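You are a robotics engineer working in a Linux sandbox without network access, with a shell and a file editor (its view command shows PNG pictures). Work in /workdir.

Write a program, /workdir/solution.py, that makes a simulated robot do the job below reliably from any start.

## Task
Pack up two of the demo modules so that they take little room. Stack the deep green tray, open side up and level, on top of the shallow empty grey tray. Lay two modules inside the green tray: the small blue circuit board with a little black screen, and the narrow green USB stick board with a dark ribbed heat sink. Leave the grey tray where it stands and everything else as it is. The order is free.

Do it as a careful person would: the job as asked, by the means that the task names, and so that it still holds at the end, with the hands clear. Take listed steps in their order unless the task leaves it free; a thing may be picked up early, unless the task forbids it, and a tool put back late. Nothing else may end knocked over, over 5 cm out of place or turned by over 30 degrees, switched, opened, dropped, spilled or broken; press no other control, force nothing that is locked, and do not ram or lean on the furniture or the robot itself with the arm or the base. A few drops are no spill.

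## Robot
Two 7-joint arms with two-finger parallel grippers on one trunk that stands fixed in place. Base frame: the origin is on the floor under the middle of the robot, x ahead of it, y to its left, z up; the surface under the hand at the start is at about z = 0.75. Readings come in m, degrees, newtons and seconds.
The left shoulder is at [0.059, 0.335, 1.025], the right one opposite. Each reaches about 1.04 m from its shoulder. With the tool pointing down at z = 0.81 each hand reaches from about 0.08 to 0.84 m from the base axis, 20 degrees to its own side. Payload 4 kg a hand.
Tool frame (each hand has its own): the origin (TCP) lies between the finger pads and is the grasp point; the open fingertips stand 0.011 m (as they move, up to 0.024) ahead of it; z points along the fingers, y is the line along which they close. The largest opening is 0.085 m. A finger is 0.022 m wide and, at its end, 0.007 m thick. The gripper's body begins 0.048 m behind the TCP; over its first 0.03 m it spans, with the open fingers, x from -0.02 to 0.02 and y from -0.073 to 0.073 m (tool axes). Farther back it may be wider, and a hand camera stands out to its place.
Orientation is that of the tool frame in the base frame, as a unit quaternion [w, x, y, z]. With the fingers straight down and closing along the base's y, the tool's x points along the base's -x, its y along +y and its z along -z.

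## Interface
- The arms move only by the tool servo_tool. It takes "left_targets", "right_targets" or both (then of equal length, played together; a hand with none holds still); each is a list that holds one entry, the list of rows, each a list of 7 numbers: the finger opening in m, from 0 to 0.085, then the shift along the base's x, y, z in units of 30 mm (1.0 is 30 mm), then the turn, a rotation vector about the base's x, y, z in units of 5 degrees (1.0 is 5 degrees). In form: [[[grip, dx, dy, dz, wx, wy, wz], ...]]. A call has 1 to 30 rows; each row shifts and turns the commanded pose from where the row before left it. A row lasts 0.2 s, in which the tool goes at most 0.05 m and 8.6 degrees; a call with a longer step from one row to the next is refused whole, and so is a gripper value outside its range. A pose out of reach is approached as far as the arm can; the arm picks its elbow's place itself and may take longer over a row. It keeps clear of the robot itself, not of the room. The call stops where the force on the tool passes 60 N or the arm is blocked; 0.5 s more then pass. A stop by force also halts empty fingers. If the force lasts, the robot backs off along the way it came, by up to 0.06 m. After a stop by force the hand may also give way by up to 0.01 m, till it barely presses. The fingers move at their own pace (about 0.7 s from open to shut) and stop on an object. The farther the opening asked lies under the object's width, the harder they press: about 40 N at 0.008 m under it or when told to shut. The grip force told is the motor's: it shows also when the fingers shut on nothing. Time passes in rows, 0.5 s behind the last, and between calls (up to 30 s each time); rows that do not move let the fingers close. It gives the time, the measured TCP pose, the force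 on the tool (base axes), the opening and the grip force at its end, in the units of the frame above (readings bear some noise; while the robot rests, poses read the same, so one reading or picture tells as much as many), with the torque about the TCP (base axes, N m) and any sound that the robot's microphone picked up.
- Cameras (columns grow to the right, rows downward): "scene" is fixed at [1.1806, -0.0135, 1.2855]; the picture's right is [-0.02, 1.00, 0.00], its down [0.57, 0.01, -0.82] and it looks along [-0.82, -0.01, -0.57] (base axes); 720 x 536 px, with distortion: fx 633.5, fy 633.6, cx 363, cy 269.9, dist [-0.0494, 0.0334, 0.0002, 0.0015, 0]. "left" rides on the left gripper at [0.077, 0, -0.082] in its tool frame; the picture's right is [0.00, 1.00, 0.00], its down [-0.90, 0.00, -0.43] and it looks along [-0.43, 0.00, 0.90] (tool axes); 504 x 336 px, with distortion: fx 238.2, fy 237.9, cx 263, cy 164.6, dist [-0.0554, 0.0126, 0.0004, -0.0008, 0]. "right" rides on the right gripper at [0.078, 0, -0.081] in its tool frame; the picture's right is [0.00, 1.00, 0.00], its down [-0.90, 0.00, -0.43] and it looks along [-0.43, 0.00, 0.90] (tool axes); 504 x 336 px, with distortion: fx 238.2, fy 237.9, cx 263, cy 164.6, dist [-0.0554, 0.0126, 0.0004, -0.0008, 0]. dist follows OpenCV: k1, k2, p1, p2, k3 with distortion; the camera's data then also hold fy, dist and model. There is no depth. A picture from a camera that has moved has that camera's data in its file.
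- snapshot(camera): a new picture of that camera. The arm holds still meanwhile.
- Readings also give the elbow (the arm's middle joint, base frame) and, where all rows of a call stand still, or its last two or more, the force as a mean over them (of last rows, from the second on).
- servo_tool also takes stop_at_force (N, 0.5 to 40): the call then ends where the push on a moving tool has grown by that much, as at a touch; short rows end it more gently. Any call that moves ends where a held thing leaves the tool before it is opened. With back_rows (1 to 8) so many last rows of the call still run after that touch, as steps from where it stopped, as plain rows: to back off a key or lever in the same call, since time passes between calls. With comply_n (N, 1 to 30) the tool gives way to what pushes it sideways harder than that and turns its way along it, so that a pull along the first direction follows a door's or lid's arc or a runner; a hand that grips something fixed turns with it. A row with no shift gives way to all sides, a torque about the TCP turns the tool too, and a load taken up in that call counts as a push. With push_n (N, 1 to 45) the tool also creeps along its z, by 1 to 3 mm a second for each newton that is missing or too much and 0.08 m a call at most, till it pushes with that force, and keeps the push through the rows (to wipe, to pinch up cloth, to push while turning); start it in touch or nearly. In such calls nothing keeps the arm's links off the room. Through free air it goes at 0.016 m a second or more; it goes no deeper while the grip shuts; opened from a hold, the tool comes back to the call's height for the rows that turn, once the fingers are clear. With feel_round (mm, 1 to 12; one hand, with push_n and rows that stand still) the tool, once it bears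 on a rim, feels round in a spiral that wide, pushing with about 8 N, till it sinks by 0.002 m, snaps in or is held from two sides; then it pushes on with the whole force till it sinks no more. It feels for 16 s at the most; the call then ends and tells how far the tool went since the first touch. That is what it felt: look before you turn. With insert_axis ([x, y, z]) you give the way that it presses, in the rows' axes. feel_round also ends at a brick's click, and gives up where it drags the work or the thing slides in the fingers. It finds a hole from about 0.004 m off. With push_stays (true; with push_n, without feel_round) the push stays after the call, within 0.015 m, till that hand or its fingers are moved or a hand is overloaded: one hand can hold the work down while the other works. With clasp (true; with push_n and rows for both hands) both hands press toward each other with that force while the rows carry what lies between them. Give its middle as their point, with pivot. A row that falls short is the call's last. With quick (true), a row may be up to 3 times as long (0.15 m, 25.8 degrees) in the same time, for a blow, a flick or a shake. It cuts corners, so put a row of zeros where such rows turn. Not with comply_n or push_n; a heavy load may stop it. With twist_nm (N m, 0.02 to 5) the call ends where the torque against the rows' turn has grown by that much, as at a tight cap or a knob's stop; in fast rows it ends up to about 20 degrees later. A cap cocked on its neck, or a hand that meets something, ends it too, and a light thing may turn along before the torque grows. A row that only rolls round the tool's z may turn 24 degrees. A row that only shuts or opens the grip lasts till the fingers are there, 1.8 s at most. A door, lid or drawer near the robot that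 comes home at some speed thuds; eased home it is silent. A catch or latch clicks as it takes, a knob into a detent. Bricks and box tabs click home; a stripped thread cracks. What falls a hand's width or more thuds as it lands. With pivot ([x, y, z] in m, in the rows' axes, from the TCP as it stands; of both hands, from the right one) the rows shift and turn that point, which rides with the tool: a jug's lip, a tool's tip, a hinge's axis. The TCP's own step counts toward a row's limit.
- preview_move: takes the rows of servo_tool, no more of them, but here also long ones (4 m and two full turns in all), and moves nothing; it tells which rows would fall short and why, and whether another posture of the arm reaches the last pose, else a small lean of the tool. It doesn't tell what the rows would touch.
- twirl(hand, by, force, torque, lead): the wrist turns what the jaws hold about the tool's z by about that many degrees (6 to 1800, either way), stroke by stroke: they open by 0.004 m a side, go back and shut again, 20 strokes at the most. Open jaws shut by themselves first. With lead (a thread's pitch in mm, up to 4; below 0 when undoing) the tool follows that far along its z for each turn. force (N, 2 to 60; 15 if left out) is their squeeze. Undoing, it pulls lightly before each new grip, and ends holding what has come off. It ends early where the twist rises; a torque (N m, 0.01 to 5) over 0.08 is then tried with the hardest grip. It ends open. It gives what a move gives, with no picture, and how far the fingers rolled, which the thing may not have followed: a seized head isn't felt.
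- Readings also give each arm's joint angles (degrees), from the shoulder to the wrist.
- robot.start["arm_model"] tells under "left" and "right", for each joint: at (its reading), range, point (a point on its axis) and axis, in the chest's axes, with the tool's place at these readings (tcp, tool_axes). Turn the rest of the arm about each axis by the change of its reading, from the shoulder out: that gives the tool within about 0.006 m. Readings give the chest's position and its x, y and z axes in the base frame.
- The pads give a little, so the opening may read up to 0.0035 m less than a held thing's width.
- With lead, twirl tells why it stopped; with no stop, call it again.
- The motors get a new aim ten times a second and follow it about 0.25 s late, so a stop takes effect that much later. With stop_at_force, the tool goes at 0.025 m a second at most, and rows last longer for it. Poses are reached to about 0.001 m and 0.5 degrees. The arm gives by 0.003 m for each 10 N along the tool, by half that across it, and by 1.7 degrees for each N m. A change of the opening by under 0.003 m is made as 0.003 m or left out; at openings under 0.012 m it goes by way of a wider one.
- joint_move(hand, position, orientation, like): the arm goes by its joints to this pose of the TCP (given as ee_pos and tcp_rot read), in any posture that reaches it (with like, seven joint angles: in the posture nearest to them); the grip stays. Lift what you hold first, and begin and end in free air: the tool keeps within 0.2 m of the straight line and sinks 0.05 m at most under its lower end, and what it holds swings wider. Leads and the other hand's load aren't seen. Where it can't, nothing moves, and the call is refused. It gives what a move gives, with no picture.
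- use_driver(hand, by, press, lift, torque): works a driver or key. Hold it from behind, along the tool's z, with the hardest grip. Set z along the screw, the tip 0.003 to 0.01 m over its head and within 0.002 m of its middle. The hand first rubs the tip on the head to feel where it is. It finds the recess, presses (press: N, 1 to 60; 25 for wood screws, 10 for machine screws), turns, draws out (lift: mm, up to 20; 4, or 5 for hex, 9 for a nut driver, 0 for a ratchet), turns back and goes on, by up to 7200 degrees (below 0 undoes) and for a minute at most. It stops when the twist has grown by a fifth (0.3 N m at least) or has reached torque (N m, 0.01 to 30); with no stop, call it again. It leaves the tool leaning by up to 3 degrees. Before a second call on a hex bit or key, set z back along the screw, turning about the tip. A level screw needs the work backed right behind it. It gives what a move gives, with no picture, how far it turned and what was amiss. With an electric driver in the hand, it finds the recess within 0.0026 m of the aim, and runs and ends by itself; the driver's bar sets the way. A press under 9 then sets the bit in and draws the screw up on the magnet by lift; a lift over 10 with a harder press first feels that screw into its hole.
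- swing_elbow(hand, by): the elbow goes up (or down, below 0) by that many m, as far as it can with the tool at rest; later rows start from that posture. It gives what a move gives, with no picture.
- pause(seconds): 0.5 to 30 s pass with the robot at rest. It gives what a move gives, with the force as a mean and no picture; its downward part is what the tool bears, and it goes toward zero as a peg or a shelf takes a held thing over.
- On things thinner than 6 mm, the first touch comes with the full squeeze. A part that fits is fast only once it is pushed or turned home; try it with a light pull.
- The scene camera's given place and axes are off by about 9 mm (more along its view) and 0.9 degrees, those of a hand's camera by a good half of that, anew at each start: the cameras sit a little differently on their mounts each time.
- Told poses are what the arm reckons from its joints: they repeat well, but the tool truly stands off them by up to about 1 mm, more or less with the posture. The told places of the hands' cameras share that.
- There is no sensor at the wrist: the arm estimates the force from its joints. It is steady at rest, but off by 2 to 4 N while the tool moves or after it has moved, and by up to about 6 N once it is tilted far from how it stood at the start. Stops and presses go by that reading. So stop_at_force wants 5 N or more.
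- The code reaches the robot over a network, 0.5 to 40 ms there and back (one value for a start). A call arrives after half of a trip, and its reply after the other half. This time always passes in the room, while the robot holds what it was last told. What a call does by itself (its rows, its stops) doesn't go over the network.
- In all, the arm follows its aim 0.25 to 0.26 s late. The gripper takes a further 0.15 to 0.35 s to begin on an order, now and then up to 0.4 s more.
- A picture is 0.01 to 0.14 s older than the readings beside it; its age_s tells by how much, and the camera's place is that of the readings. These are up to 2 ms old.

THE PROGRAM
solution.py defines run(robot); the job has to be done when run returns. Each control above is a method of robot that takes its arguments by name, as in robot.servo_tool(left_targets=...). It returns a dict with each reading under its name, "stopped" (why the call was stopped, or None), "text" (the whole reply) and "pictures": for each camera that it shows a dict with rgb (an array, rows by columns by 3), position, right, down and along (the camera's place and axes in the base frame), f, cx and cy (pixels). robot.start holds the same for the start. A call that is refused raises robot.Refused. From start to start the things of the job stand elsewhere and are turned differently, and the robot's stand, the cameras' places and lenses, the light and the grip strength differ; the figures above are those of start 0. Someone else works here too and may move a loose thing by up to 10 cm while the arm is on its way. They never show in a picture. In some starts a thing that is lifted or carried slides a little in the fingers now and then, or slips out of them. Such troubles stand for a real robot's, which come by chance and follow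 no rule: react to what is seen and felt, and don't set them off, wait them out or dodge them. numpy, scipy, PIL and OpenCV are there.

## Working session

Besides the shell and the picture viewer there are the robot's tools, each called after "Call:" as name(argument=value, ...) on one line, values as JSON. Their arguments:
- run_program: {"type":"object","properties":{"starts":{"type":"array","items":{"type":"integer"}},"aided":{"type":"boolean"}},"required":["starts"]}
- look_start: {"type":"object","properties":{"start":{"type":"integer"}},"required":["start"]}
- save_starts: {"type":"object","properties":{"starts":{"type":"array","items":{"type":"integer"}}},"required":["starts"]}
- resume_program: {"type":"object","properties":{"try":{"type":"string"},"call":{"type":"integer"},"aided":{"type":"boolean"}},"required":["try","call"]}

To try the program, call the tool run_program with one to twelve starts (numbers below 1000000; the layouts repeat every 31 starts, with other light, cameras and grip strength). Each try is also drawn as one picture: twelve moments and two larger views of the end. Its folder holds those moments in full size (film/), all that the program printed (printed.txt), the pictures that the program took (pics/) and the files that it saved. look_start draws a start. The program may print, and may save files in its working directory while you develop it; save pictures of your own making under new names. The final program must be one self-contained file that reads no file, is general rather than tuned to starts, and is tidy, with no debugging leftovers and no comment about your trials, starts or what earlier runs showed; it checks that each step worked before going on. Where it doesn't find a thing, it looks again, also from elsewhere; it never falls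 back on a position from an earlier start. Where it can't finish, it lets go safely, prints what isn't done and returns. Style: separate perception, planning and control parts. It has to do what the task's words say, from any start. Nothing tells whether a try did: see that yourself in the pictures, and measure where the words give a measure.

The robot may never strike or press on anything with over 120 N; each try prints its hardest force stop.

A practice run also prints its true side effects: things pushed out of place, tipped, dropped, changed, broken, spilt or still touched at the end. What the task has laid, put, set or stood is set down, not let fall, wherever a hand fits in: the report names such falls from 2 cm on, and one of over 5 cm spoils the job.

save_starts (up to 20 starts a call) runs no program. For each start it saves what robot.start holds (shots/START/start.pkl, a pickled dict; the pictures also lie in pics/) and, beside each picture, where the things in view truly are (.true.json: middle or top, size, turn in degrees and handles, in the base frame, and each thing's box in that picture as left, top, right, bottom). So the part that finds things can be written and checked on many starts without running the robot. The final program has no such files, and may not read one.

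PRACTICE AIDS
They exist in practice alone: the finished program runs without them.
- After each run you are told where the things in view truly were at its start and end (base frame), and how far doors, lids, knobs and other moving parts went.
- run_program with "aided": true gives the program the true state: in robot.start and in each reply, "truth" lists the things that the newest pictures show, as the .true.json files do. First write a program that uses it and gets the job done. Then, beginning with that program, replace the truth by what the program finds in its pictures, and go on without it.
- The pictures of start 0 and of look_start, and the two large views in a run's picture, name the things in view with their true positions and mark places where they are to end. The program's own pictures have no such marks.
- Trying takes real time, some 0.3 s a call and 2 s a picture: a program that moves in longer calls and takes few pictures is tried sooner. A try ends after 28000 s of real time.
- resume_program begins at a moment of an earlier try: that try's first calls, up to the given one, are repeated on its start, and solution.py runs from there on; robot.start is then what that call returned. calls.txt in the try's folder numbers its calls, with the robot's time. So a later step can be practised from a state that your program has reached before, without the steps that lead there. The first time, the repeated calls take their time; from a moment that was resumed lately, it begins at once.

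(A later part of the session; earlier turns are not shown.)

```bash
cd /workdir && ls -la . src dev && wc -l src/*.py && cat dev/build.sh
```

```text
.:
total 128
drwxr-xr-x 10 agent agent  4096 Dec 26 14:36 .
drwxr-xr-x 22 root  root   4096 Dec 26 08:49 ..
drwxr-xr-x  2 agent agent  4096 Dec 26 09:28 data
drwxr-xr-x  2 agent agent  4096 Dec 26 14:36 dev
drwxr-xr-x  2 agent agent  4096 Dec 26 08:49 pics
drwxr-xr-x 58 agent agent  4096 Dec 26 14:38 runs
drwxr-xr-x 33 agent agent  4096 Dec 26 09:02 shots
-rw-r--r--  1 agent agent 86103 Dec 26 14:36 solution.py
drwxr-xr-x  2 agent agent  4096 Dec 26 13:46 src
drwxr-xr-x  2 agent agent  4096 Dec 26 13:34 src_v1
drwxr-xr-x  3 agent agent  4096 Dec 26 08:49 start0

dev:
total 3408
drwxr-xr-x  2 agent agent    4096 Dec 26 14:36 .
drwxr-xr-x 10 agent agent    4096 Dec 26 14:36 ..
-rwxr-xr-x  1 agent agent     216 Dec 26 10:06 build.sh
-rw-r--r--  1 agent agent    4601 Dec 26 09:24 collect.py
-rw-r--r--  1 agent agent  542445 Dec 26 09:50 det.pkl
-rw-r--r--  1 agent agent    2354 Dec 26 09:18 exlib.py
-rw-r--r--  1 agent agent    1195 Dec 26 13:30 lib.py
-rw-r--r--  1 agent agent     783 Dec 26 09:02 list.py
-rw-r--r--  1 agent agent 1935837 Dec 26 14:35 m1.png
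-rw-r--r--  1 agent agent  834127 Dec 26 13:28 m2.png
-rw-r--r--  1 agent agent     715 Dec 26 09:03 mont.py
-rw-r--r--  1 agent agent    1732 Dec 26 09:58 pl.py
-rw-r--r--  1 agent agent     704 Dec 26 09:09 pm.py
-rw-r--r--  1 agent agent    1684 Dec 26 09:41 r_det.py
-rw-r--r--  1 agent agent    1111 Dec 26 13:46 sum.py
-rw-r--r--  1 agent agent    4412 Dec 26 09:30 t_cal.py
-rw-r--r--  1 agent agent    1008 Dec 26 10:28 t_cal2.py
-rw-r--r--  1 agent agent    1292 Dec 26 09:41 t_det.py
-rw-r--r--  1 agent agent    1505 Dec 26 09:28 t_fing.py
-rw-r--r--  1 agent agent    1833 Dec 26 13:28 t_grip.py
-rw-r--r--  1 agent agent     578 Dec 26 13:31 t_m.py
-rw-r--r--  1 agent agent    3996 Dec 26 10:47 t_opt.py
-rw-r--r--  1 agent agent    1512 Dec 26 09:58 t_plan.py
-rw-r--r--  1 agent agent    1502 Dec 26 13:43 t_plan2.py
-rw-r--r--  1 agent agent    1037 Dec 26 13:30 t_pts.py
-rw-r--r--  1 agent agent    1511 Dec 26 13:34 t_rec.py
-rw-r--r--  1 agent agent    1517 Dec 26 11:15 t_rel.py
-rw-r--r--  1 agent agent    1720 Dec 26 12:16 t_right.py
-rw-r--r--  1 agent agent     758 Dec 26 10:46 t_side.py
-rw-r--r--  1 agent agent    1305 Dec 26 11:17 t_slide.py
-rw-r--r--  1 agent agent    1342 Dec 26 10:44 t_st.py
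-rw-r--r--  1 agent agent     288 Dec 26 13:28 t_tr.py
-rw-r--r--  1 agent agent    5762 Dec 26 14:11 tail.py
-rw-r--r--  1 agent agent     651 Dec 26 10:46 v_fit.py
-rw-r--r--  1 agent agent     360 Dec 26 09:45 v_miss.py
-rw-r--r--  1 agent agent     402 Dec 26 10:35 v_show.py
-rw-r--r--  1 agent agent    1613 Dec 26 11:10 vl.py
-rw-r--r--  1 agent agent     330 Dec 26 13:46 x_drag.py
-rw-r--r--  1 agent agent     995 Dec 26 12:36 x_drop.py
-rw-r--r--  1 agent agent     789 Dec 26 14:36 x_pairs.py
-rw-r--r--  1 agent agent    1670 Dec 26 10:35 x_show.py
-rw-r--r--  1 agent agent     747 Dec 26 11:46 x_side.py

src:
total 100
drwxr-xr-x  2 agent agent  4096 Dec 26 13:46 .
drwxr-xr-x 10 agent agent  4096 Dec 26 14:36 ..
-rw-r--r--  1 agent agent  3553 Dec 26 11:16 a_base.py
-rw-r--r--  1 agent agent  5345 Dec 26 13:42 b_things.py
-rw-r--r--  1 agent agent 15581 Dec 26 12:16 c_percep.py
-rw-r--r--  1 agent agent  8541 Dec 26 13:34 d_stereo.py
-rw-r--r--  1 agent agent 17680 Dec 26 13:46 e_plan.py
-rw-r--r--  1 agent agent  5896 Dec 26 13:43 f_control.py
-rw-r--r--  1 agent agent 22956 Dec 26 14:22 g_job.py
  101 src/a_base.py
  104 src/b_things.py
  292 src/c_percep.py
  159 src/d_stereo.py
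  364 src/e_plan.py
  135 src/f_control.py
  488 src/g_job.py
 1643 total
#!/bin/bash
cd /workdir
if [ "$1" = final ]; then cat src/[a-g]*.py > solution.py; else cat src/[a-g]*.py dev/tail.py $2 > solution.py; fi
python3 -m py_compile solution.py && rm -rf __pycache__ && wc -l solution.py
```

```bash
cd /workdir && cat src/a_base.py src/b_things.py src/c_percep.py
```

```text
"""Lay the blue board and the USB stick board in the green tray, then stack it on the grey tray.

The file has five parts: known geometry, perception, planning, control and the job itself.
Lengths are in metres, angles in degrees, and poses are 4 x 4 matrices in the base frame.
"""
import copy
import functools
import itertools
from dataclasses import dataclass, replace

import cv2
import numpy as np
from scipy import ndimage, optimize, spatial
from scipy.sparse import csgraph
from scipy.spatial.transform import Rotation

# ======================================================================================
# Geometry: frames, the hand and the things of the job
# ======================================================================================

TABLE = 0.750
UP = np.array([0.0, 0.0, 1.0])

WIDEST = 0.085
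PAD_HALF = 0.011
CAMERA_AT = np.array([0.077, 0.0, -0.0815])
CAMERA_AXES = np.array([[0.0, 1.0, 0.0], [-0.9026, 0.0, -0.4305], [-0.4305, 0.0, 0.9026]])


def wrap(angle, period=360.0):
    return (angle + period / 2) % period - period / 2


def bearing(vector):
    return np.degrees(np.arctan2(vector[1], vector[0]))


def flat(angle):
    """The level unit vector with this bearing."""
    return np.array([np.cos(np.radians(angle)), np.sin(np.radians(angle)), 0.0])


def turn(vector):
    """The matrix of a rotation vector."""
    return Rotation.from_rotvec(vector, degrees=True).as_matrix()


def frame(origin, axes=np.eye(3)):
    pose = np.eye(4)
    pose[:3, :3], pose[:3, 3] = axes, origin
    return pose


def carry(pose, points):
    """Points given in a pose's frame, expressed in the frame outside it."""
    return np.asarray(points) @ pose[:3, :3].T + pose[:3, 3]


def inverse(pose):
    return np.linalg.inv(pose)


def alignment(axes, direction):
    """The least turn that lays one of some axes along a direction."""
    ways = np.concatenate([axes, -axes])
    return Rotation.align_vectors([direction], [ways[np.argmax(ways @ direction)]])[0].as_rotvec(degrees=True)


def lean(pose):
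    """The turn that would set a thing down flat on its nearest long face."""
    return alignment(pose[:3, 1:3].T, UP)


def corners(box):
    """The corners of a box (x0, x1, y0, y1, z0, z1)."""
    return np.array(list(itertools.product(box[0:2], box[2:4], box[4:6])))


def fingertip(opening):
    """How far the fingertips stand ahead of the TCP; the fingers swing on an arc."""
    return np.sqrt(0.0575 ** 2 - (opening / 2 - 0.0057) ** 2) - 0.033


def finger_boxes(opening):
    """Boxes round the fingers and their links, in the tool frame."""
    y, z = opening / 2, fingertip(opening)
    one_side = [(-0.011, 0.011, y, y + 0.008, z - 0.010, z),
                (-0.011, 0.011, y, y + 0.013, z - 0.024, z - 0.010),
                (-0.013, 0.013, y, y + 0.018, z - 0.036, z - 0.024),
                (-0.019, 0.019, y, y + 0.018, z - 0.059, z - 0.036),
                (-0.014, 0.014, y, y + 0.025, z - 0.046, z - 0.036),
                (-0.014, 0.014, y, y + 0.032, z - 0.059, z - 0.046),
                (-0.020, 0.020, 0.0, max(0.062, y + 0.031), -0.095, min(-0.045, z - 0.059))]
    return one_side + [(a, b, -d, -c, e, f) for a, b, c, d, e, f in one_side]


def hand_boxes(opening):
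    """Boxes round the whole hand: fingers, palm, wrist and camera."""
    return finger_boxes(opening) + [(-0.038, 0.038, -0.043, 0.043, -0.142, -0.075),
                                    (-0.046, 0.046, -0.046, 0.046, -0.330, -0.142),
                                    (0.030, 0.100, -0.045, 0.045, -0.130, -0.060)]

@dataclass(frozen=True, eq=False)
class Thing:
    """A thing as coloured boxes. Its origin is the middle of its foot; x runs along its length.

    holds lists the places, from its middle, where the fingers may take a module; the first is best.
    """
    name: str
    size: np.ndarray
    boxes: np.ndarray
    colours: np.ndarray
    is_tray: bool
    holds: np.ndarray

    @property
    def hull(self):
        x, y, z = self.size
        return -x / 2, x / 2, -y / 2, y / 2, 0.0, z

    def middle(self, pose):
        return carry(pose, UP * self.size[2] / 2)

    def outline(self, pose):
        return carry(pose, corners(self.hull))

    def bottom(self, pose):
        return self.outline(pose)[:, 2].min()

    def standing(self, place, floor, axes):
        """The pose with these axes that has its middle over a place and its lowest corner on a floor."""
        pose = frame(np.zeros(3), axes)
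        return frame([*(place[:2] - self.middle(pose)[:2]), floor - self.bottom(pose)], axes)

    def shift(self, pose, other):
        """How far its corners lie apart, at most, between two poses."""
        return np.linalg.norm(self.outline(pose) - self.outline(other), axis=1).max()


def build(name, size, parts, holds=(), is_tray=False):
    """A Thing from measures in mm. A part is a box and the colours of its top, sides and, maybe, underside."""
    boxes = np.array([part[0] for part in parts], np.float32)
    colours = np.array([(part[1], part[2], part[-1]) for part in parts], np.float32)
    return Thing(name, np.array(size) / 1000, boxes / 1000, colours, is_tray, np.array(holds) / 1000)


def build_tray(name, side, height, wall, floor, shades):
    """A square tray; the shades are those of its rim, outside, inside, floor edge and floor."""
    rim, outside, inside, edge, middle = shades
    half = side / 2
    parts = [((-half + 1, half - 1, -half + 1, half - 1, 0, floor), edge, outside)]
    for share, inset in ((0.4, 0.1), (0.75, 0.2), (1.0, 0.35)):
        shade, inner = np.add(edge, share * np.subtract(middle, edge)), half * (1 - inset)
        parts += [((-inner, inner, -inner, inner, 1, floor + inset), shade, shade)]
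    for outer, inner, shade in ((half, half - wall / 2, outside), (half - wall / 2, half - wall, inside)):
        for low, high in ((-outer, -inner), (inner, outer)):
            parts += [((low, high, -outer, outer, 0, height), rim, shade),
                      ((-outer, outer, low, high, 0, height), rim, shade)]
    return build(name, (side, side, height), parts, is_tray=True)


def build_board():
    blue, olive, pale, black = (28, 58, 112), (108, 126, 54), (165, 175, 160), (6, 6, 6)
    white, steel, shadow = (200, 205, 210), (135, 132, 125), (16, 17, 15)
    parts = [((-32.5, 32.5, -14.3, 14.3, 12.4, 14), blue, pale, shadow),
             ((-32.5, 32.5, -14.3, 14.3, 1.5, 3), shadow, (85, 100, 48), olive),
             ((-26, 26, -10, 13, 3, 12.4), shadow, shadow),
             ((-35.5, -30, -4, 7, 3.5, 5), (70, 68, 70), (70, 68, 70)),
             ((-11.7, 14.2, -11.3, 11.3, 14, 15.4), black, black),
             ((-15.2, 15, -12.1, 12.1, 14, 15.3), steel, shadow),
             ((18.3, 27.1, -4.4, 4.4, 14, 16.5), (150, 140, 120), steel)]
    parts += [((-25.5, -20.1, y - 1.7, y + 1.7, 14, 15.7), (195, 188, 175), white) for y in (-6.5, 0, 6.5)]
    parts += [((x - half, x + half, -14.5, -9, 3, 5.8), steel, (90, 88, 80))
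              for x, half in ((-20, 5.5), (9, 3.8), (21.5, 3.8))]
    for x, y in itertools.product((-28.6, 28.6), (-10.7, 10.7)):
        parts += [((x - 3, x + 3, y - 3, y + 3, 13.9, 14.1), white, white),
                  ((x - 0.9, x + 0.9, y - 0.9, y + 0.9, 13.9, 14.2), shadow, shadow),
                  ((x - 2, x + 2, y - 2, y + 2, 0, 12.4), steel, (90, 88, 80), (40, 40, 38))]
    return build("blue board", (66, 29, 16), parts, [(x, 0, 0) for x in (0, -9, 9, -18, 18)])


def build_stick():
    green, light_green, chip = (32, 105, 70), (78, 126, 58), (58, 56, 54)
    metal, plug, groove = (190, 186, 178), (140, 128, 112), (78, 73, 68)
    parts = [((-43, 30, -12.7, 12.7, 3.5, 5.1), green, light_green),
             ((30, 43, -6, 6, 4, 7), plug, plug),
             ((-40, -12, -11, 11, 0, 3.5), metal, metal),
             ((12, 22, -5.5, 5.5, 0.5, 3.5), chip, chip),
             ((-5.5, 7.3, -7, 7, 4.6, 5.7), (180, 182, 155), metal),
             ((-42.8, -5.5, -12, 12, 5.1, 9), groove, metal)]
    parts += [((26.1, 28.9, y - 1.4, y + 1.4, 4.6, 5.5), (170, 175, 160), metal) for y in (-5.7, 5.7)]
    parts += [((-42.8, -5.5, y - 0.8, y + 0.8, 9, 17.5), (145, 140, 132), (130, 124, 116))
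              for y in np.linspace(-11.4, 11.4, 6)]
    parts += [((-42.8, -5.5, y - 0.1, y + 0.1, 5.1, 17.5), plug, metal) for y in (-12.3, 12.3)]
    return build("USB stick board", (86, 26, 17), parts, [(-19, 0, 0), (-12, 0, 0), (-28, 0, 0), (16, 0, -4.5)])


GREEN_WALL, GREEN_FLOOR = 0.003, 0.002
GREEN = build_tray("green tray", 150, 28, GREEN_WALL * 1000, GREEN_FLOOR * 1000,
                   [(42, 60, 46), (66, 92, 73), (33, 62, 42), (21, 44, 27), (41, 82, 49)])
GREY = build_tray("grey tray", 104, 12, 2, 2,
                  [(120, 120, 120), (158, 156, 154), (128, 125, 125), (88, 87, 88), (130, 130, 132)])
BOARD, STICK = build_board(), build_stick()
MODULES = (BOARD, STICK)
THINGS = (GREY, GREEN, *MODULES)

# ======================================================================================
# Perception: pictures in, poses and heights out
# ======================================================================================

WOOD = np.array([208.0, 198.0, 176.0], np.float32)
TINT = np.array([[0.333, 0.333, 0.333], [-0.5, -0.3, 0.8], [-0.7, 1.4, -0.7]], np.float32).T
COARSE, FINE = (4, 4, 2.5, 1.5, 1), (2.5, 1.5, 1)
LIES = tuple(turn([roll, 0, 0]) for roll in (0, 180, 90, -90))


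def features(rgb):
    """Log brightness, blueness and greenness: a change of exposure only shifts the first."""
    return np.log(np.maximum(rgb, 0) + np.float32(20)) @ TINT


def blur(image, sigma):
    return cv2.GaussianBlur(image, (0, 0), sigma, borderType=cv2.BORDER_REPLICATE)


def spread(image, known, sigma):
    """A smooth image that follows the known pixels and fills in the others."""
    weight = known.astype(np.float32)[..., None]
    both = np.concatenate([image * weight, weight], axis=2)
    both = blur(both, sigma) + 0.01 * blur(both, 3 * sigma) + 1e-5 * both.mean(axis=(0, 1))
    return both[..., :-1] / np.maximum(both[..., -1:], 1e-12)


def sample(image, pixels):
    """The image's values at an array of (column, row) places; zero outside it."""
    grid = np.asarray(pixels, np.float32)
    values = cv2.remap(image, grid.reshape(-1, *grid.shape[-2:]), None, cv2.INTER_LINEAR)
    return values.reshape(grid.shape[:-1] + image.shape[2:])


def to_pixels(lens, local):
    return local[..., :2] / np.maximum(local[..., 2:], 0.01) * lens[[0, 1], [0, 1]] + lens[:2, 2]


def white_balance(rgb):
    """Channel gains that give the bright part of a picture the tint of the table's wood."""
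    pixels = rgb.reshape(-1, 3).astype(np.float32)
    pixels = pixels[pixels.max(axis=1) < 253]
    level = pixels.mean(axis=1)
    gains = WOOD / np.median(pixels[level >= np.percentile(level, 85)], axis=0)
    return np.clip(gains / gains.mean(), 0.85, 1.15)


class View:
    """An undistorted picture, the pinhole camera that took it, and which pixels show the room."""

    def __init__(self, picture, gains, mount_error=np.eye(4), opening=None):
        self.lens = np.array([[picture["f"], 0, picture["cx"]],
                              [0, picture.get("fy", picture["f"]), picture["cy"]], [0, 0, 1.0]])
        dist = np.array(picture.get("dist", np.zeros(5)), float)
        self.rgb = cv2.undistort(picture["rgb"], self.lens, dist).astype(np.float32) * np.float32(gains)
        self.open = cv2.undistort(np.ones(self.rgb.shape[:2], np.float32), self.lens, dist)
        axes = np.column_stack([picture[name] for name in ("right", "down", "along")])
        told = frame(picture["position"], Rotation.from_matrix(axes).as_matrix())
        self.pose = told @ mount_error
        self.tool = told @ inverse(frame(CAMERA_AT, CAMERA_AXES.T))
        if opening is not None:
            for box in finger_boxes(opening):
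                self.hide(carry(self.tool, corners(box)))

    def hide(self, points):
        """Leave out the pixels that a convex body with these corners covers."""
        outline = cv2.convexHull(np.round(self.project(points)).astype(np.int32))
        cv2.fillConvexPoly(self.open, outline, 0)
        cv2.polylines(self.open, [outline], True, 0, 4)

    def without(self, bodies):
        view = copy.copy(self)
        view.open = self.open.copy()
        for points in bodies:
            view.hide(points)
        return view

    def project(self, points):
        return to_pixels(self.lens, (np.asarray(points) - self.pose[:3, 3]) @ self.pose[:3, :3])

    def rays(self, pixels):
        plane = (pixels - self.lens[:2, 2]) / self.lens[[0, 1], [0, 1]]
        return np.concatenate([plane, np.ones_like(plane[..., :1])], axis=-1) @ self.pose[:3, :3].T

    def at_height(self, pixels, z):
        """Where the pixels' rays come down to a height."""
        rays = self.rays(pixels)
        return self.pose[:3, 3] + rays * ((z - self.pose[2, 3]) / np.minimum(rays[..., 2], -0.05))[..., None]


def find_mount_error(views):
    """How a hand camera sits off its told place, from where its wide open fingers show.

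    The fingers keep their place in all pictures, so the brightest value of each pixel shows
    them against a light ground. Gives None while one of their edges lacks contrast.
    """
    brightest = np.max([view.rgb.mean(axis=2) for view in views], axis=0)
    y, z = WIDEST / 2, fingertip(WIDEST)
    edges = [((0.0103, y + 0.0015, z - 0.0007), (0.0103, y + 0.0055, z - 0.0007), (0, 0, 1)),
             ((-0.006, y, z), (0.007, y, z), (0, -1, 0)),
             ((-PAD_HALF, y, z - 0.006), (-PAD_HALF, y, z - 0.033), (0, -1, 0))]
    points = np.concatenate([np.linspace(start, end, 12) for start, end, _ in edges])
    outward = np.repeat([out for _, _, out in edges], 12, axis=0)
    points, outward = (np.concatenate([one, one * [1, -1, 1]]) @ CAMERA_AXES.T
                       for one in (points - CAMERA_AT, outward))

    def contrast(errors, span):
        """For errors (shift in mm, roll), how much lighter it is just outside each edge than inside."""
        errors = np.atleast_2d(errors)
        rolls = turn(errors[:, 3:] * UP)
        outside, inside = (sample(brightest, to_pixels(views[0].lens, (
            points + side * span * outward - errors[:, None, :3] / 1000) @ rolls)) for side in (1, -1))
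        return ((outside - inside) / (outside + inside + 20)).reshape(len(errors), 6, -1).mean(axis=2)

    grid = np.array(list(itertools.product(range(-14, 15, 2), range(-14, 15, 2), range(-22, 23, 2), [0.0])))
    error = grid[np.argmax(contrast(grid, 0.002).sum(axis=1))]
    for span in (0.0015, 0.0006):
        error = optimize.minimize(lambda trial: -contrast(trial, span).sum(), error, method="Nelder-Mead",
                                  options={"initial_simplex": error + 0.7 * np.eye(5, 4)}).x
    if np.any(contrast(error, 0.002) < [0.12, 0.45, 0.35] * 2):
        return None
    return frame(error[:3] / 1000, turn(error[3] * UP))


def cast(thing, pose, origins, rays):
    """For rays toward a thing at a pose: whether they hit it, how far along, and the colour there."""
    origins, rays = carry(inverse(pose), origins).astype(np.float32), rays @ pose[:3, :3]
    slope = (1 / np.where(np.abs(rays) < 1e-9, 1e-9, rays)).astype(np.float32)
    enter, leave = [], []
    for axis in range(3):
        low, high = ((thing.boxes[:, 2 * axis + end] - origins[..., axis, None]) * slope[..., axis, None]
                     for end in (0, 1))
        enter.append(np.minimum(low, high))
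        leave.append(np.maximum(low, high))
    first = np.maximum.reduce(enter)
    first[(first >= np.minimum.reduce(leave)) | (first < 0)] = np.inf
    box = first.argmin(axis=-1)[..., None]
    depth = np.take_along_axis(first, box, -1)[..., 0]
    axis = np.argmax([np.take_along_axis(one, box, -1)[..., 0] for one in enter], axis=0)
    outward = -np.sign(np.take_along_axis(rays, axis[..., None], -1)[..., 0])
    light = 0.45 + 0.55 * np.maximum(outward * pose[2, axis], 0)
    face = np.where(axis == 2, np.where(outward > 0, 0, 2), 1)
    return np.isfinite(depth), depth, thing.colours[box[..., 0], face] * light[..., None]


class Patch:
    """A thing drawn at a pose over its surroundings in one view, to be compared with that view."""

    def __init__(self, view, thing, pose, sigma):
        self.view, self.usable = view, False
        hull = view.project(thing.outline(pose))
        low, high = np.maximum(hull.min(axis=0), 0), np.minimum(hull.max(axis=0), view.open.shape[::-1])
        if np.any(high - low < 4):
            return
        self.step = step = max(0.4, np.linalg.norm(high - low) / (130 if thing.is_tray else 85))
        self.origin = low - (3 * sigma + 6) * step
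        pixels = np.dstack(np.meshgrid(*(np.arange(a, b, step) for a, b in zip(self.origin, high + low - self.origin))))
        jitter = np.random.default_rng(0).uniform(-step / 2, step / 2, pixels.shape)
        eye = view.pose[:3, 3]
        hit, depth, colour = cast(thing, pose, eye, view.rays(pixels + jitter))
        shown = sample(view.open, pixels) > 0.99
        if (hit & shown).sum() < 60:
            return
        gap, nearest = ndimage.distance_transform_edt(~hit, return_indices=True)
        crop = np.mean([sample(view.rgb, pixels + np.array(shift) * step)
                        for shift in itertools.product((-0.25, 0.25), repeat=2)], axis=0)
        self.image = spread(crop, shown, sigma)
        ground = spread(crop, shown & (gap > sigma + 1.5), sigma + 1.5)
        layers = blur(np.dstack([colour * hit[..., None], hit]).astype(np.float32), 0.8 / step)
        layers = spread(layers, shown, sigma)
        drawn, cover = layers[..., :3], layers[..., 3:]
        core = hit & shown & (cover[..., 0] >= min(0.9, np.median(cover[hit & shown])))
        gain = np.median((self.image - (1 - cover) * ground)[core].sum(axis=1) / drawn[core].sum(axis=1))
        used = shown & (gap < 2 * np.hypot(sigma, 0.8 / step) + 1)
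        self.points = carry(inverse(pose), eye + view.rays(pixels) * depth[tuple(nearest)][..., None])[used]
        self.expected = features(np.clip(gain, 0.4, 2.2) * drawn + (1 - cover) * ground)[used]
        self.ground, self.core = features(ground)[used], core[used]
        whole = cv2.contourArea(cv2.convexHull(hull.astype(np.float32)))
        self.share = (hit & shown).sum() * step ** 2 / max(whole, 1)
        self.usable = True

    def seen(self, pose):
        """What the view shows at the drawn points, were the thing at this pose."""
        places = (self.view.project(carry(pose, self.points)) - self.origin) / self.step
        return features(sample(self.image, np.clip(places, 0, np.array(self.image.shape[1::-1]) - 1)))

    def quality(self, pose):
        """The mean of how much of what stands out the drawing explains, and how alike its inside is."""
        seen = self.seen(pose)
        left, whole = (np.sum((seen - other) ** 2) for other in (self.expected, self.ground))
        a, b = (values[self.core] - [values[self.core, 0].mean(), 0, 0] for values in (seen, self.expected))
        explained = 1 - left / max(whole, 1e-6)
        return (explained + 2 * np.sum(a * b) / max(np.sum(a * a) + np.sum(b * b), 1e-6)) / 2


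def nudge(thing, pose, change):
    """The pose shifted (mm) and turned (degrees) about the thing's middle, in base axes."""
    middle = thing.middle(pose)
    return frame(middle + change[:3] / 1000, turn(change[3:])) @ frame(-middle) @ pose


@dataclass
class Sighting:
    """A pose, how well it matches (1 at best), and how much of the thing was in view."""
    pose: np.ndarray
    quality: float = 0.0
    share: float = 0.0

    @property
    def sure(self):
        return self.quality > 0.72 and self.share > 0.35


def fit(views, thing, pose, sigmas=COARSE):
    """Slide and turn a pose at its height, from coarse to fine, until the drawn thing matches the views best."""
    steps = np.eye(6)[[0, 1, 5]] * 0.5
    for sigma in (*sigmas, None):
        patches = [patch for patch in (Patch(view, thing, pose, sigma or 1) for view in views) if patch.usable]
        if not patches:
            return Sighting(pose)
        if sigma is None:
            break
        expected = np.concatenate([patch.expected for patch in patches])

        def misfit(trial):
            return np.concatenate([patch.seen(trial) for patch in patches]) - expected

        for _ in range(5):
            residual = misfit(pose)
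            size = np.linalg.norm(residual, axis=1, keepdims=True)
            weight = 1 / np.sqrt(1 + (size / max(2.5 * np.median(size), 0.25)) ** 2)
            slopes = np.stack([((misfit(nudge(thing, pose, step)) - residual) * weight).ravel() for step in steps])
            normal = slopes @ slopes.T
            change = -np.linalg.solve(normal + (1e-3 * np.trace(normal) / len(steps) + 1e-9) * np.eye(len(steps)),
                                      slopes @ (residual * weight).ravel()) @ steps
            pose = nudge(thing, pose, np.clip(change, -3 * sigma, 3 * sigma))
            if np.abs(change).max() < 0.05 * sigma:
                break
    shares = [patch.share for patch in patches]
    return Sighting(pose, np.average([patch.quality(pose) for patch in patches], weights=shares), max(shares))


def propose(view, thing, floor, lie=np.eye(3), count=4):
    """Likely poses of a thing that rests on a level floor, by matching its top view to the picture's."""
    cell = thing.size[0] / 26
    heights = (corners(thing.hull) @ lie.T)[:, 2]
    z = floor + 0.65 * np.ptp(heights)
    rows, columns = view.open.shape
    reach = view.at_height(np.array([[0, 0], [columns, 0], [0, rows], [columns, rows]], float), z)
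    low, high = np.maximum(reach.min(axis=0)[:2], [0.1, -1.1]), np.minimum(reach.max(axis=0)[:2], [1.15, 1.1])
    if np.any(high - low < 4 * cell):
        return []
    x, y = np.meshgrid(*(np.arange(a, b, cell) for a, b in zip(low, high)))
    pixels = view.project(np.dstack([x, y, np.full_like(x, z)]))
    span = np.linalg.norm(view.pose[:3, 3] - [*(low + high) / 2, z])
    shown = sample(view.open, pixels) > 0.99
    top = features(sample(blur(view.rgb, max(0.3, 0.3 * cell * view.lens[0, 0] / span)), pixels))
    top = np.where(shown[..., None], top, spread(top, shown, 2) * np.float32([1, 0, 0]))
    power = np.sum(top ** 2, axis=2)

    side = (np.arange(3 * 45) - 67) * cell / 3
    above = np.dstack([*np.meshgrid(side, side), np.ones((len(side),) * 2)])
    best, best_yaw = np.zeros_like(power), np.zeros_like(power)
    hit, _, colour = cast(thing, thing.standing(np.zeros(2), 0, lie), above, np.broadcast_to(-UP, above.shape))
    sheet = np.dstack([np.where(hit[..., None], colour, WOOD if thing.is_tray else colour[hit].mean(axis=0)), hit])
    for yaw in range(0, 90 if thing.is_tray else 360, 10):
        turned = cv2.warpAffine(sheet.astype(np.float32), cv2.getRotationMatrix2D((67, 67), -yaw, 1),
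                                hit.shape, borderMode=cv2.BORDER_REPLICATE)
        small = blur(cv2.resize(turned, (45, 45), interpolation=cv2.INTER_AREA), 0.6)
        mask = (small[..., 3] > 0.5).astype(np.float32)
        mask = cv2.dilate(mask, np.ones((7, 7))) if thing.is_tray else mask
        model = features(small[..., :3])
        usual = np.average(model[..., 0], weights=mask)
        model[..., 0] -= usual
        model *= mask[..., None]
        match = sum(cv2.filter2D(top[..., k], -1, model[..., k], borderType=cv2.BORDER_CONSTANT) for k in range(3))
        energy, level = (cv2.filter2D(image, -1, mask, borderType=cv2.BORDER_CONSTANT)
                         for image in (power, top[..., 0]))
        off_level = np.maximum(np.abs(level / mask.sum() - usual) - 0.35, 0)
        score = 2 * match / (energy - level ** 2 / mask.sum() + np.sum(model ** 2) + 4 * mask.sum() * off_level ** 2)
        best_yaw[score > best] = yaw
        best = np.maximum(best, score)
    peaks = np.argwhere((best == ndimage.maximum_filter(best, 9)) & (best > 0.2))
    return [thing.standing(np.array([x[peak], y[peak]]), floor, turn(UP * best_yaw[peak]) @ lie)
            for peak in sorted(map(tuple, peaks), key=lambda peak: -best[peak])[:count]]


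def detect(view, thing, floor=TABLE, lies=LIES[:1]):
    """What looks like the thing in one view, the best match first."""
    sightings = [fit([view], thing, pose) for lie in lies for pose in propose(view, thing, floor, lie)]
    return sorted((one for one in sightings if one.quality > 0.45 and one.share > 0.25), key=lambda one: -one.quality)
```

```bash
cd /workdir && cat src/d_stereo.py
```

```text
def dense(points):
    """The points without the stray ones."""
    return points[spatial.KDTree(points).query_ball_point(points, 0.006, return_length=True) >= 5]


def raised_points(views, middle, radius=0.22, cell=0.0016):
    """Points of edges and patterns that stand above the table round a place, from several views.

    Each ray from the middle of the cameras gets the height at which the views' edges agree best.
    """
    side = np.arange(-radius, radius, cell)
    ground = np.dstack([*np.meshgrid(middle[0] + side, middle[1] + side), np.full((len(side),) * 2, TABLE)])
    rays = np.mean([view.pose[:3, 3] for view in views], axis=0) - ground
    rays /= rays[..., 2:]
    heights = np.arange(-0.016, 0.09, 0.002)
    images = []
    for view in views:
        level, shown = features(view.rgb)[..., :1], view.open > 0.99
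        images.append(np.dstack([spread(level, shown, 0.9) - spread(level, shown, 2.5),
                                 cv2.erode(view.open, np.ones((7, 7)))]))
    agreement, strength = [], []
    for height in heights:
        taken = np.array([sample(image, view.project(ground + height * rays)) for view, image in zip(views, images)])
        shown = (taken[..., 1] > 0.99).astype(np.float32)
        count = shown.sum(axis=0)
        slopes = np.array(np.gradient(taken[..., 0], axis=(1, 2))) * shown * (count >= 4) / np.maximum(count, 1)
        energy = np.sum(slopes ** 2, axis=(0, 1)) * count
        shared = (np.sum(slopes.sum(axis=1) ** 2, axis=0) * count - energy) / np.maximum(count - 1, 1)
        agreement.append(blur(shared, 1.5) / (blur(energy, 1.5) + 0.00005))
        strength.append(shared)
    best = np.argmax(agreement, axis=0)
    rival = np.max(np.where(np.abs(heights[:, None, None] - heights[best]) > 0.011, agreement, 0), axis=0)
    agreement, strength = (np.take_along_axis(np.array(one), best[None], 0)[0] for one in (agreement, strength))
    sure = (agreement > np.maximum(0.55, rival + 0.2)) & (strength > 0.3 * ndimage.maximum_filter(strength, 5))
    points = (ground + heights[best][..., None] * rays)[sure]
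    low = points[points[:, 2] < TABLE + 0.006, 2]
    points[:, 2] += TABLE + 0.001 - np.median(low) if len(low) > 100 else 0.0
    return dense(points[points[:, 2] > TABLE + 0.006])


def fit_relief(thing, pose, points, eye):
    """The pose with the height and lean that bring a thing's upper faces to the raised points."""
    rays = points[:, None] + 0.002 * np.array([np.zeros(3), *map(flat, range(0, 360, 90))]) - eye
    hit, depth, _ = cast(thing, pose, eye, rays)
    tops = np.where(hit, eye[2] + rays[..., 2] * depth, 0).max(axis=1)
    middle = thing.middle(pose)
    used = tops > (middle[2] if thing.is_tray else 0)
    if used.sum() < 30:
        return pose
    terms = np.column_stack([np.ones(used.sum()), (points[used] - middle)[:, :2] / 0.03])
    rise, *slopes = optimize.least_squares(
        lambda plane: np.append(terms @ plane - 1000 * (points[:, 2] - tops)[used], plane[1:]),
        np.zeros(3), loss="soft_l1").x
    along_x, along_y = np.degrees(np.arctan(np.divide(slopes, 30)))
    return nudge(thing, pose, np.array([*(rise * (eye - middle) / (eye - middle)[2]), along_y, -along_x, 0]))


def measure(views, thing, pose, points, floors_at):
    """The full pose of a thing; floors_at gives the heights that it may rest on at a place."""
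    eye = np.mean([view.pose[:3, 3] for view in views], axis=0)
    sighting = fit(views, thing, pose)
    for _ in range(4):
        pose = fit_relief(thing, sighting.pose, points, eye)
        if thing.shift(pose, sighting.pose) < 0.003:
            break
        sighting = fit(views, thing, pose, FINE)
    middle, tipping = thing.middle(pose), alignment(pose[:3, :3].T, UP)
    for floor in floors_at(thing, middle):
        resting = thing.standing(middle, floor, turn(tipping) @ pose[:3, :3])
        if abs(thing.middle(resting) - middle)[2] < 0.006 and np.linalg.norm(tipping) < (3.5 if thing.is_tray else 9):
            return fit(views, thing, resting, FINE)
    return sighting


def follow_slide(thing, before, held, after):
    """A held thing's pose in the tool frame, from its pose held in one view and how it has moved by a later one.

    Between flat pads it can only slide along them and turn about the line on which they close.
    """
    old, new = (np.clip(128 + 120 * (level - blur(level, 5)), 0, 255).astype(np.uint8)
                for level in (features(view.rgb)[..., 0] for view in (before, after)))
    pose, eye = before.tool @ held, before.pose[:3, 3]
    on_thing = before.open > before.without([thing.outline(pose)]).open + 0.99
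    marks = cv2.goodFeaturesToTrack(old, 80, 0.03, 6, mask=cv2.erode(on_thing.astype(np.uint8), np.ones((15, 15))))
    if marks is None:
        return held
    moved = cv2.calcOpticalFlowPyrLK(old, new, marks, None, winSize=(19, 19))[0]
    back = cv2.calcOpticalFlowPyrLK(new, old, moved, None, winSize=(19, 19))[0]
    rays = before.rays(marks[:, 0])
    hit, depth, _ = cast(thing, pose, eye, rays)
    good = hit & (np.linalg.norm(back - marks, axis=2)[:, 0] < 1)
    points = carry(inverse(before.tool), eye + rays[good] * depth[good, None])

    def slide(amounts):
        return frame([amounts[0] / 1000, 0, amounts[1] / 1000], turn([0, amounts[2], 0]))

    def misfit(amounts):
        return np.append(before.project(carry(before.tool @ slide(amounts), points)) - moved[good, 0], 0.1 * amounts)

    best = optimize.least_squares(misfit, np.zeros(3), loss="soft_l1", f_scale=0.5)
    agreeing = np.linalg.norm(best.fun[:-3].reshape(-1, 2), axis=1) < 2.5
    return slide(best.x) @ held if agreeing.sum() >= max(6, 0.6 * len(points)) else held


def lumps(points, around, count=4):
    """The groups of points that are small enough for a module, nearest first, as (top's middle, bearing, slope)."""
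    tree = spatial.KDTree(points[:, :2])
    labels = csgraph.connected_components(tree.sparse_distance_matrix(tree, 0.008), directed=False)[1]
    found = []
    for group in (points[labels == label] for label in np.unique(labels)):
        if len(group) >= 15:
            axes = np.linalg.eigh(np.cov(group[:, :2].T))[1]
            spans = group[:, :2] @ axes
            middle = (spans.min(axis=0) + spans.max(axis=0)) / 2
            slope, top = np.polyfit(spans[:, 1] - middle[1], group[:, 2], 1)
            if np.all(np.ptp(spans, axis=0) < [0.05, 0.11]):
                found.append((np.array([*axes @ middle, top]), bearing(axes[:, 1]), np.degrees(np.arctan(slope))))
    return sorted(found, key=lambda lump: np.linalg.norm((lump[0] - around)[:2]))[:count]


def detect_tumbled(view, module, points, around, floors_at):
    """What looks like a module that lies any way up, leans or stands on end, where something is raised."""
    poses = []
    for top, yaw, slope in lumps(points, around) if len(points) else ():
        floor, incline = floors_at(module, top)[0], turn(UP * yaw) @ turn([0, -slope, 0])
        for lie, flip, slide in itertools.product(LIES, (0, 180), (0, -0.02, 0.02)):
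            middle, axes = top + incline @ [slide, 0, -0.005], incline @ turn(UP * flip) @ lie
            rise = middle[2] - module.middle(module.standing(middle, 0, axes))[2]
            poses.append(module.standing(middle, max(floor, rise), axes))
        for end, side in itertools.product((90, -90), repeat=2):
            poses.append(module.standing(top, floor, turn(UP * (yaw + side)) @ turn([0, end, 0])))
    return sorted((fit([view], module, pose, (4, 4, 2)) for pose in poses), key=lambda one: -one.quality)


def brightest_ground(view, around):
    """The middle of the widest bright stretch of table that a view shows near a point."""
    side = np.arange(-0.3, 0.3, 0.01)
    grid = np.dstack([*np.meshgrid(around[0] + side, around[1] + side), np.full((len(side),) * 2, TABLE)])
    light = sample(view.rgb.mean(axis=2) * view.open, view.project(grid))
    return grid.reshape(-1, 3)[np.argmax(ndimage.gaussian_filter(light, 6, mode="constant"))]


class Camera:
    """One camera, with what has been learnt about its colours and its mount."""

    def __init__(self, first_picture):
        self.gains = white_balance(first_picture["rgb"])
        self.mount_error = np.eye(4)
        self.calibrated = False

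    def view(self, picture, opening=None):
        return View(picture, self.gains, self.mount_error, opening)

    def calibrate(self, views):
        error = find_mount_error(views)
        if error is not None:
            self.mount_error, self.calibrated = error, True
```

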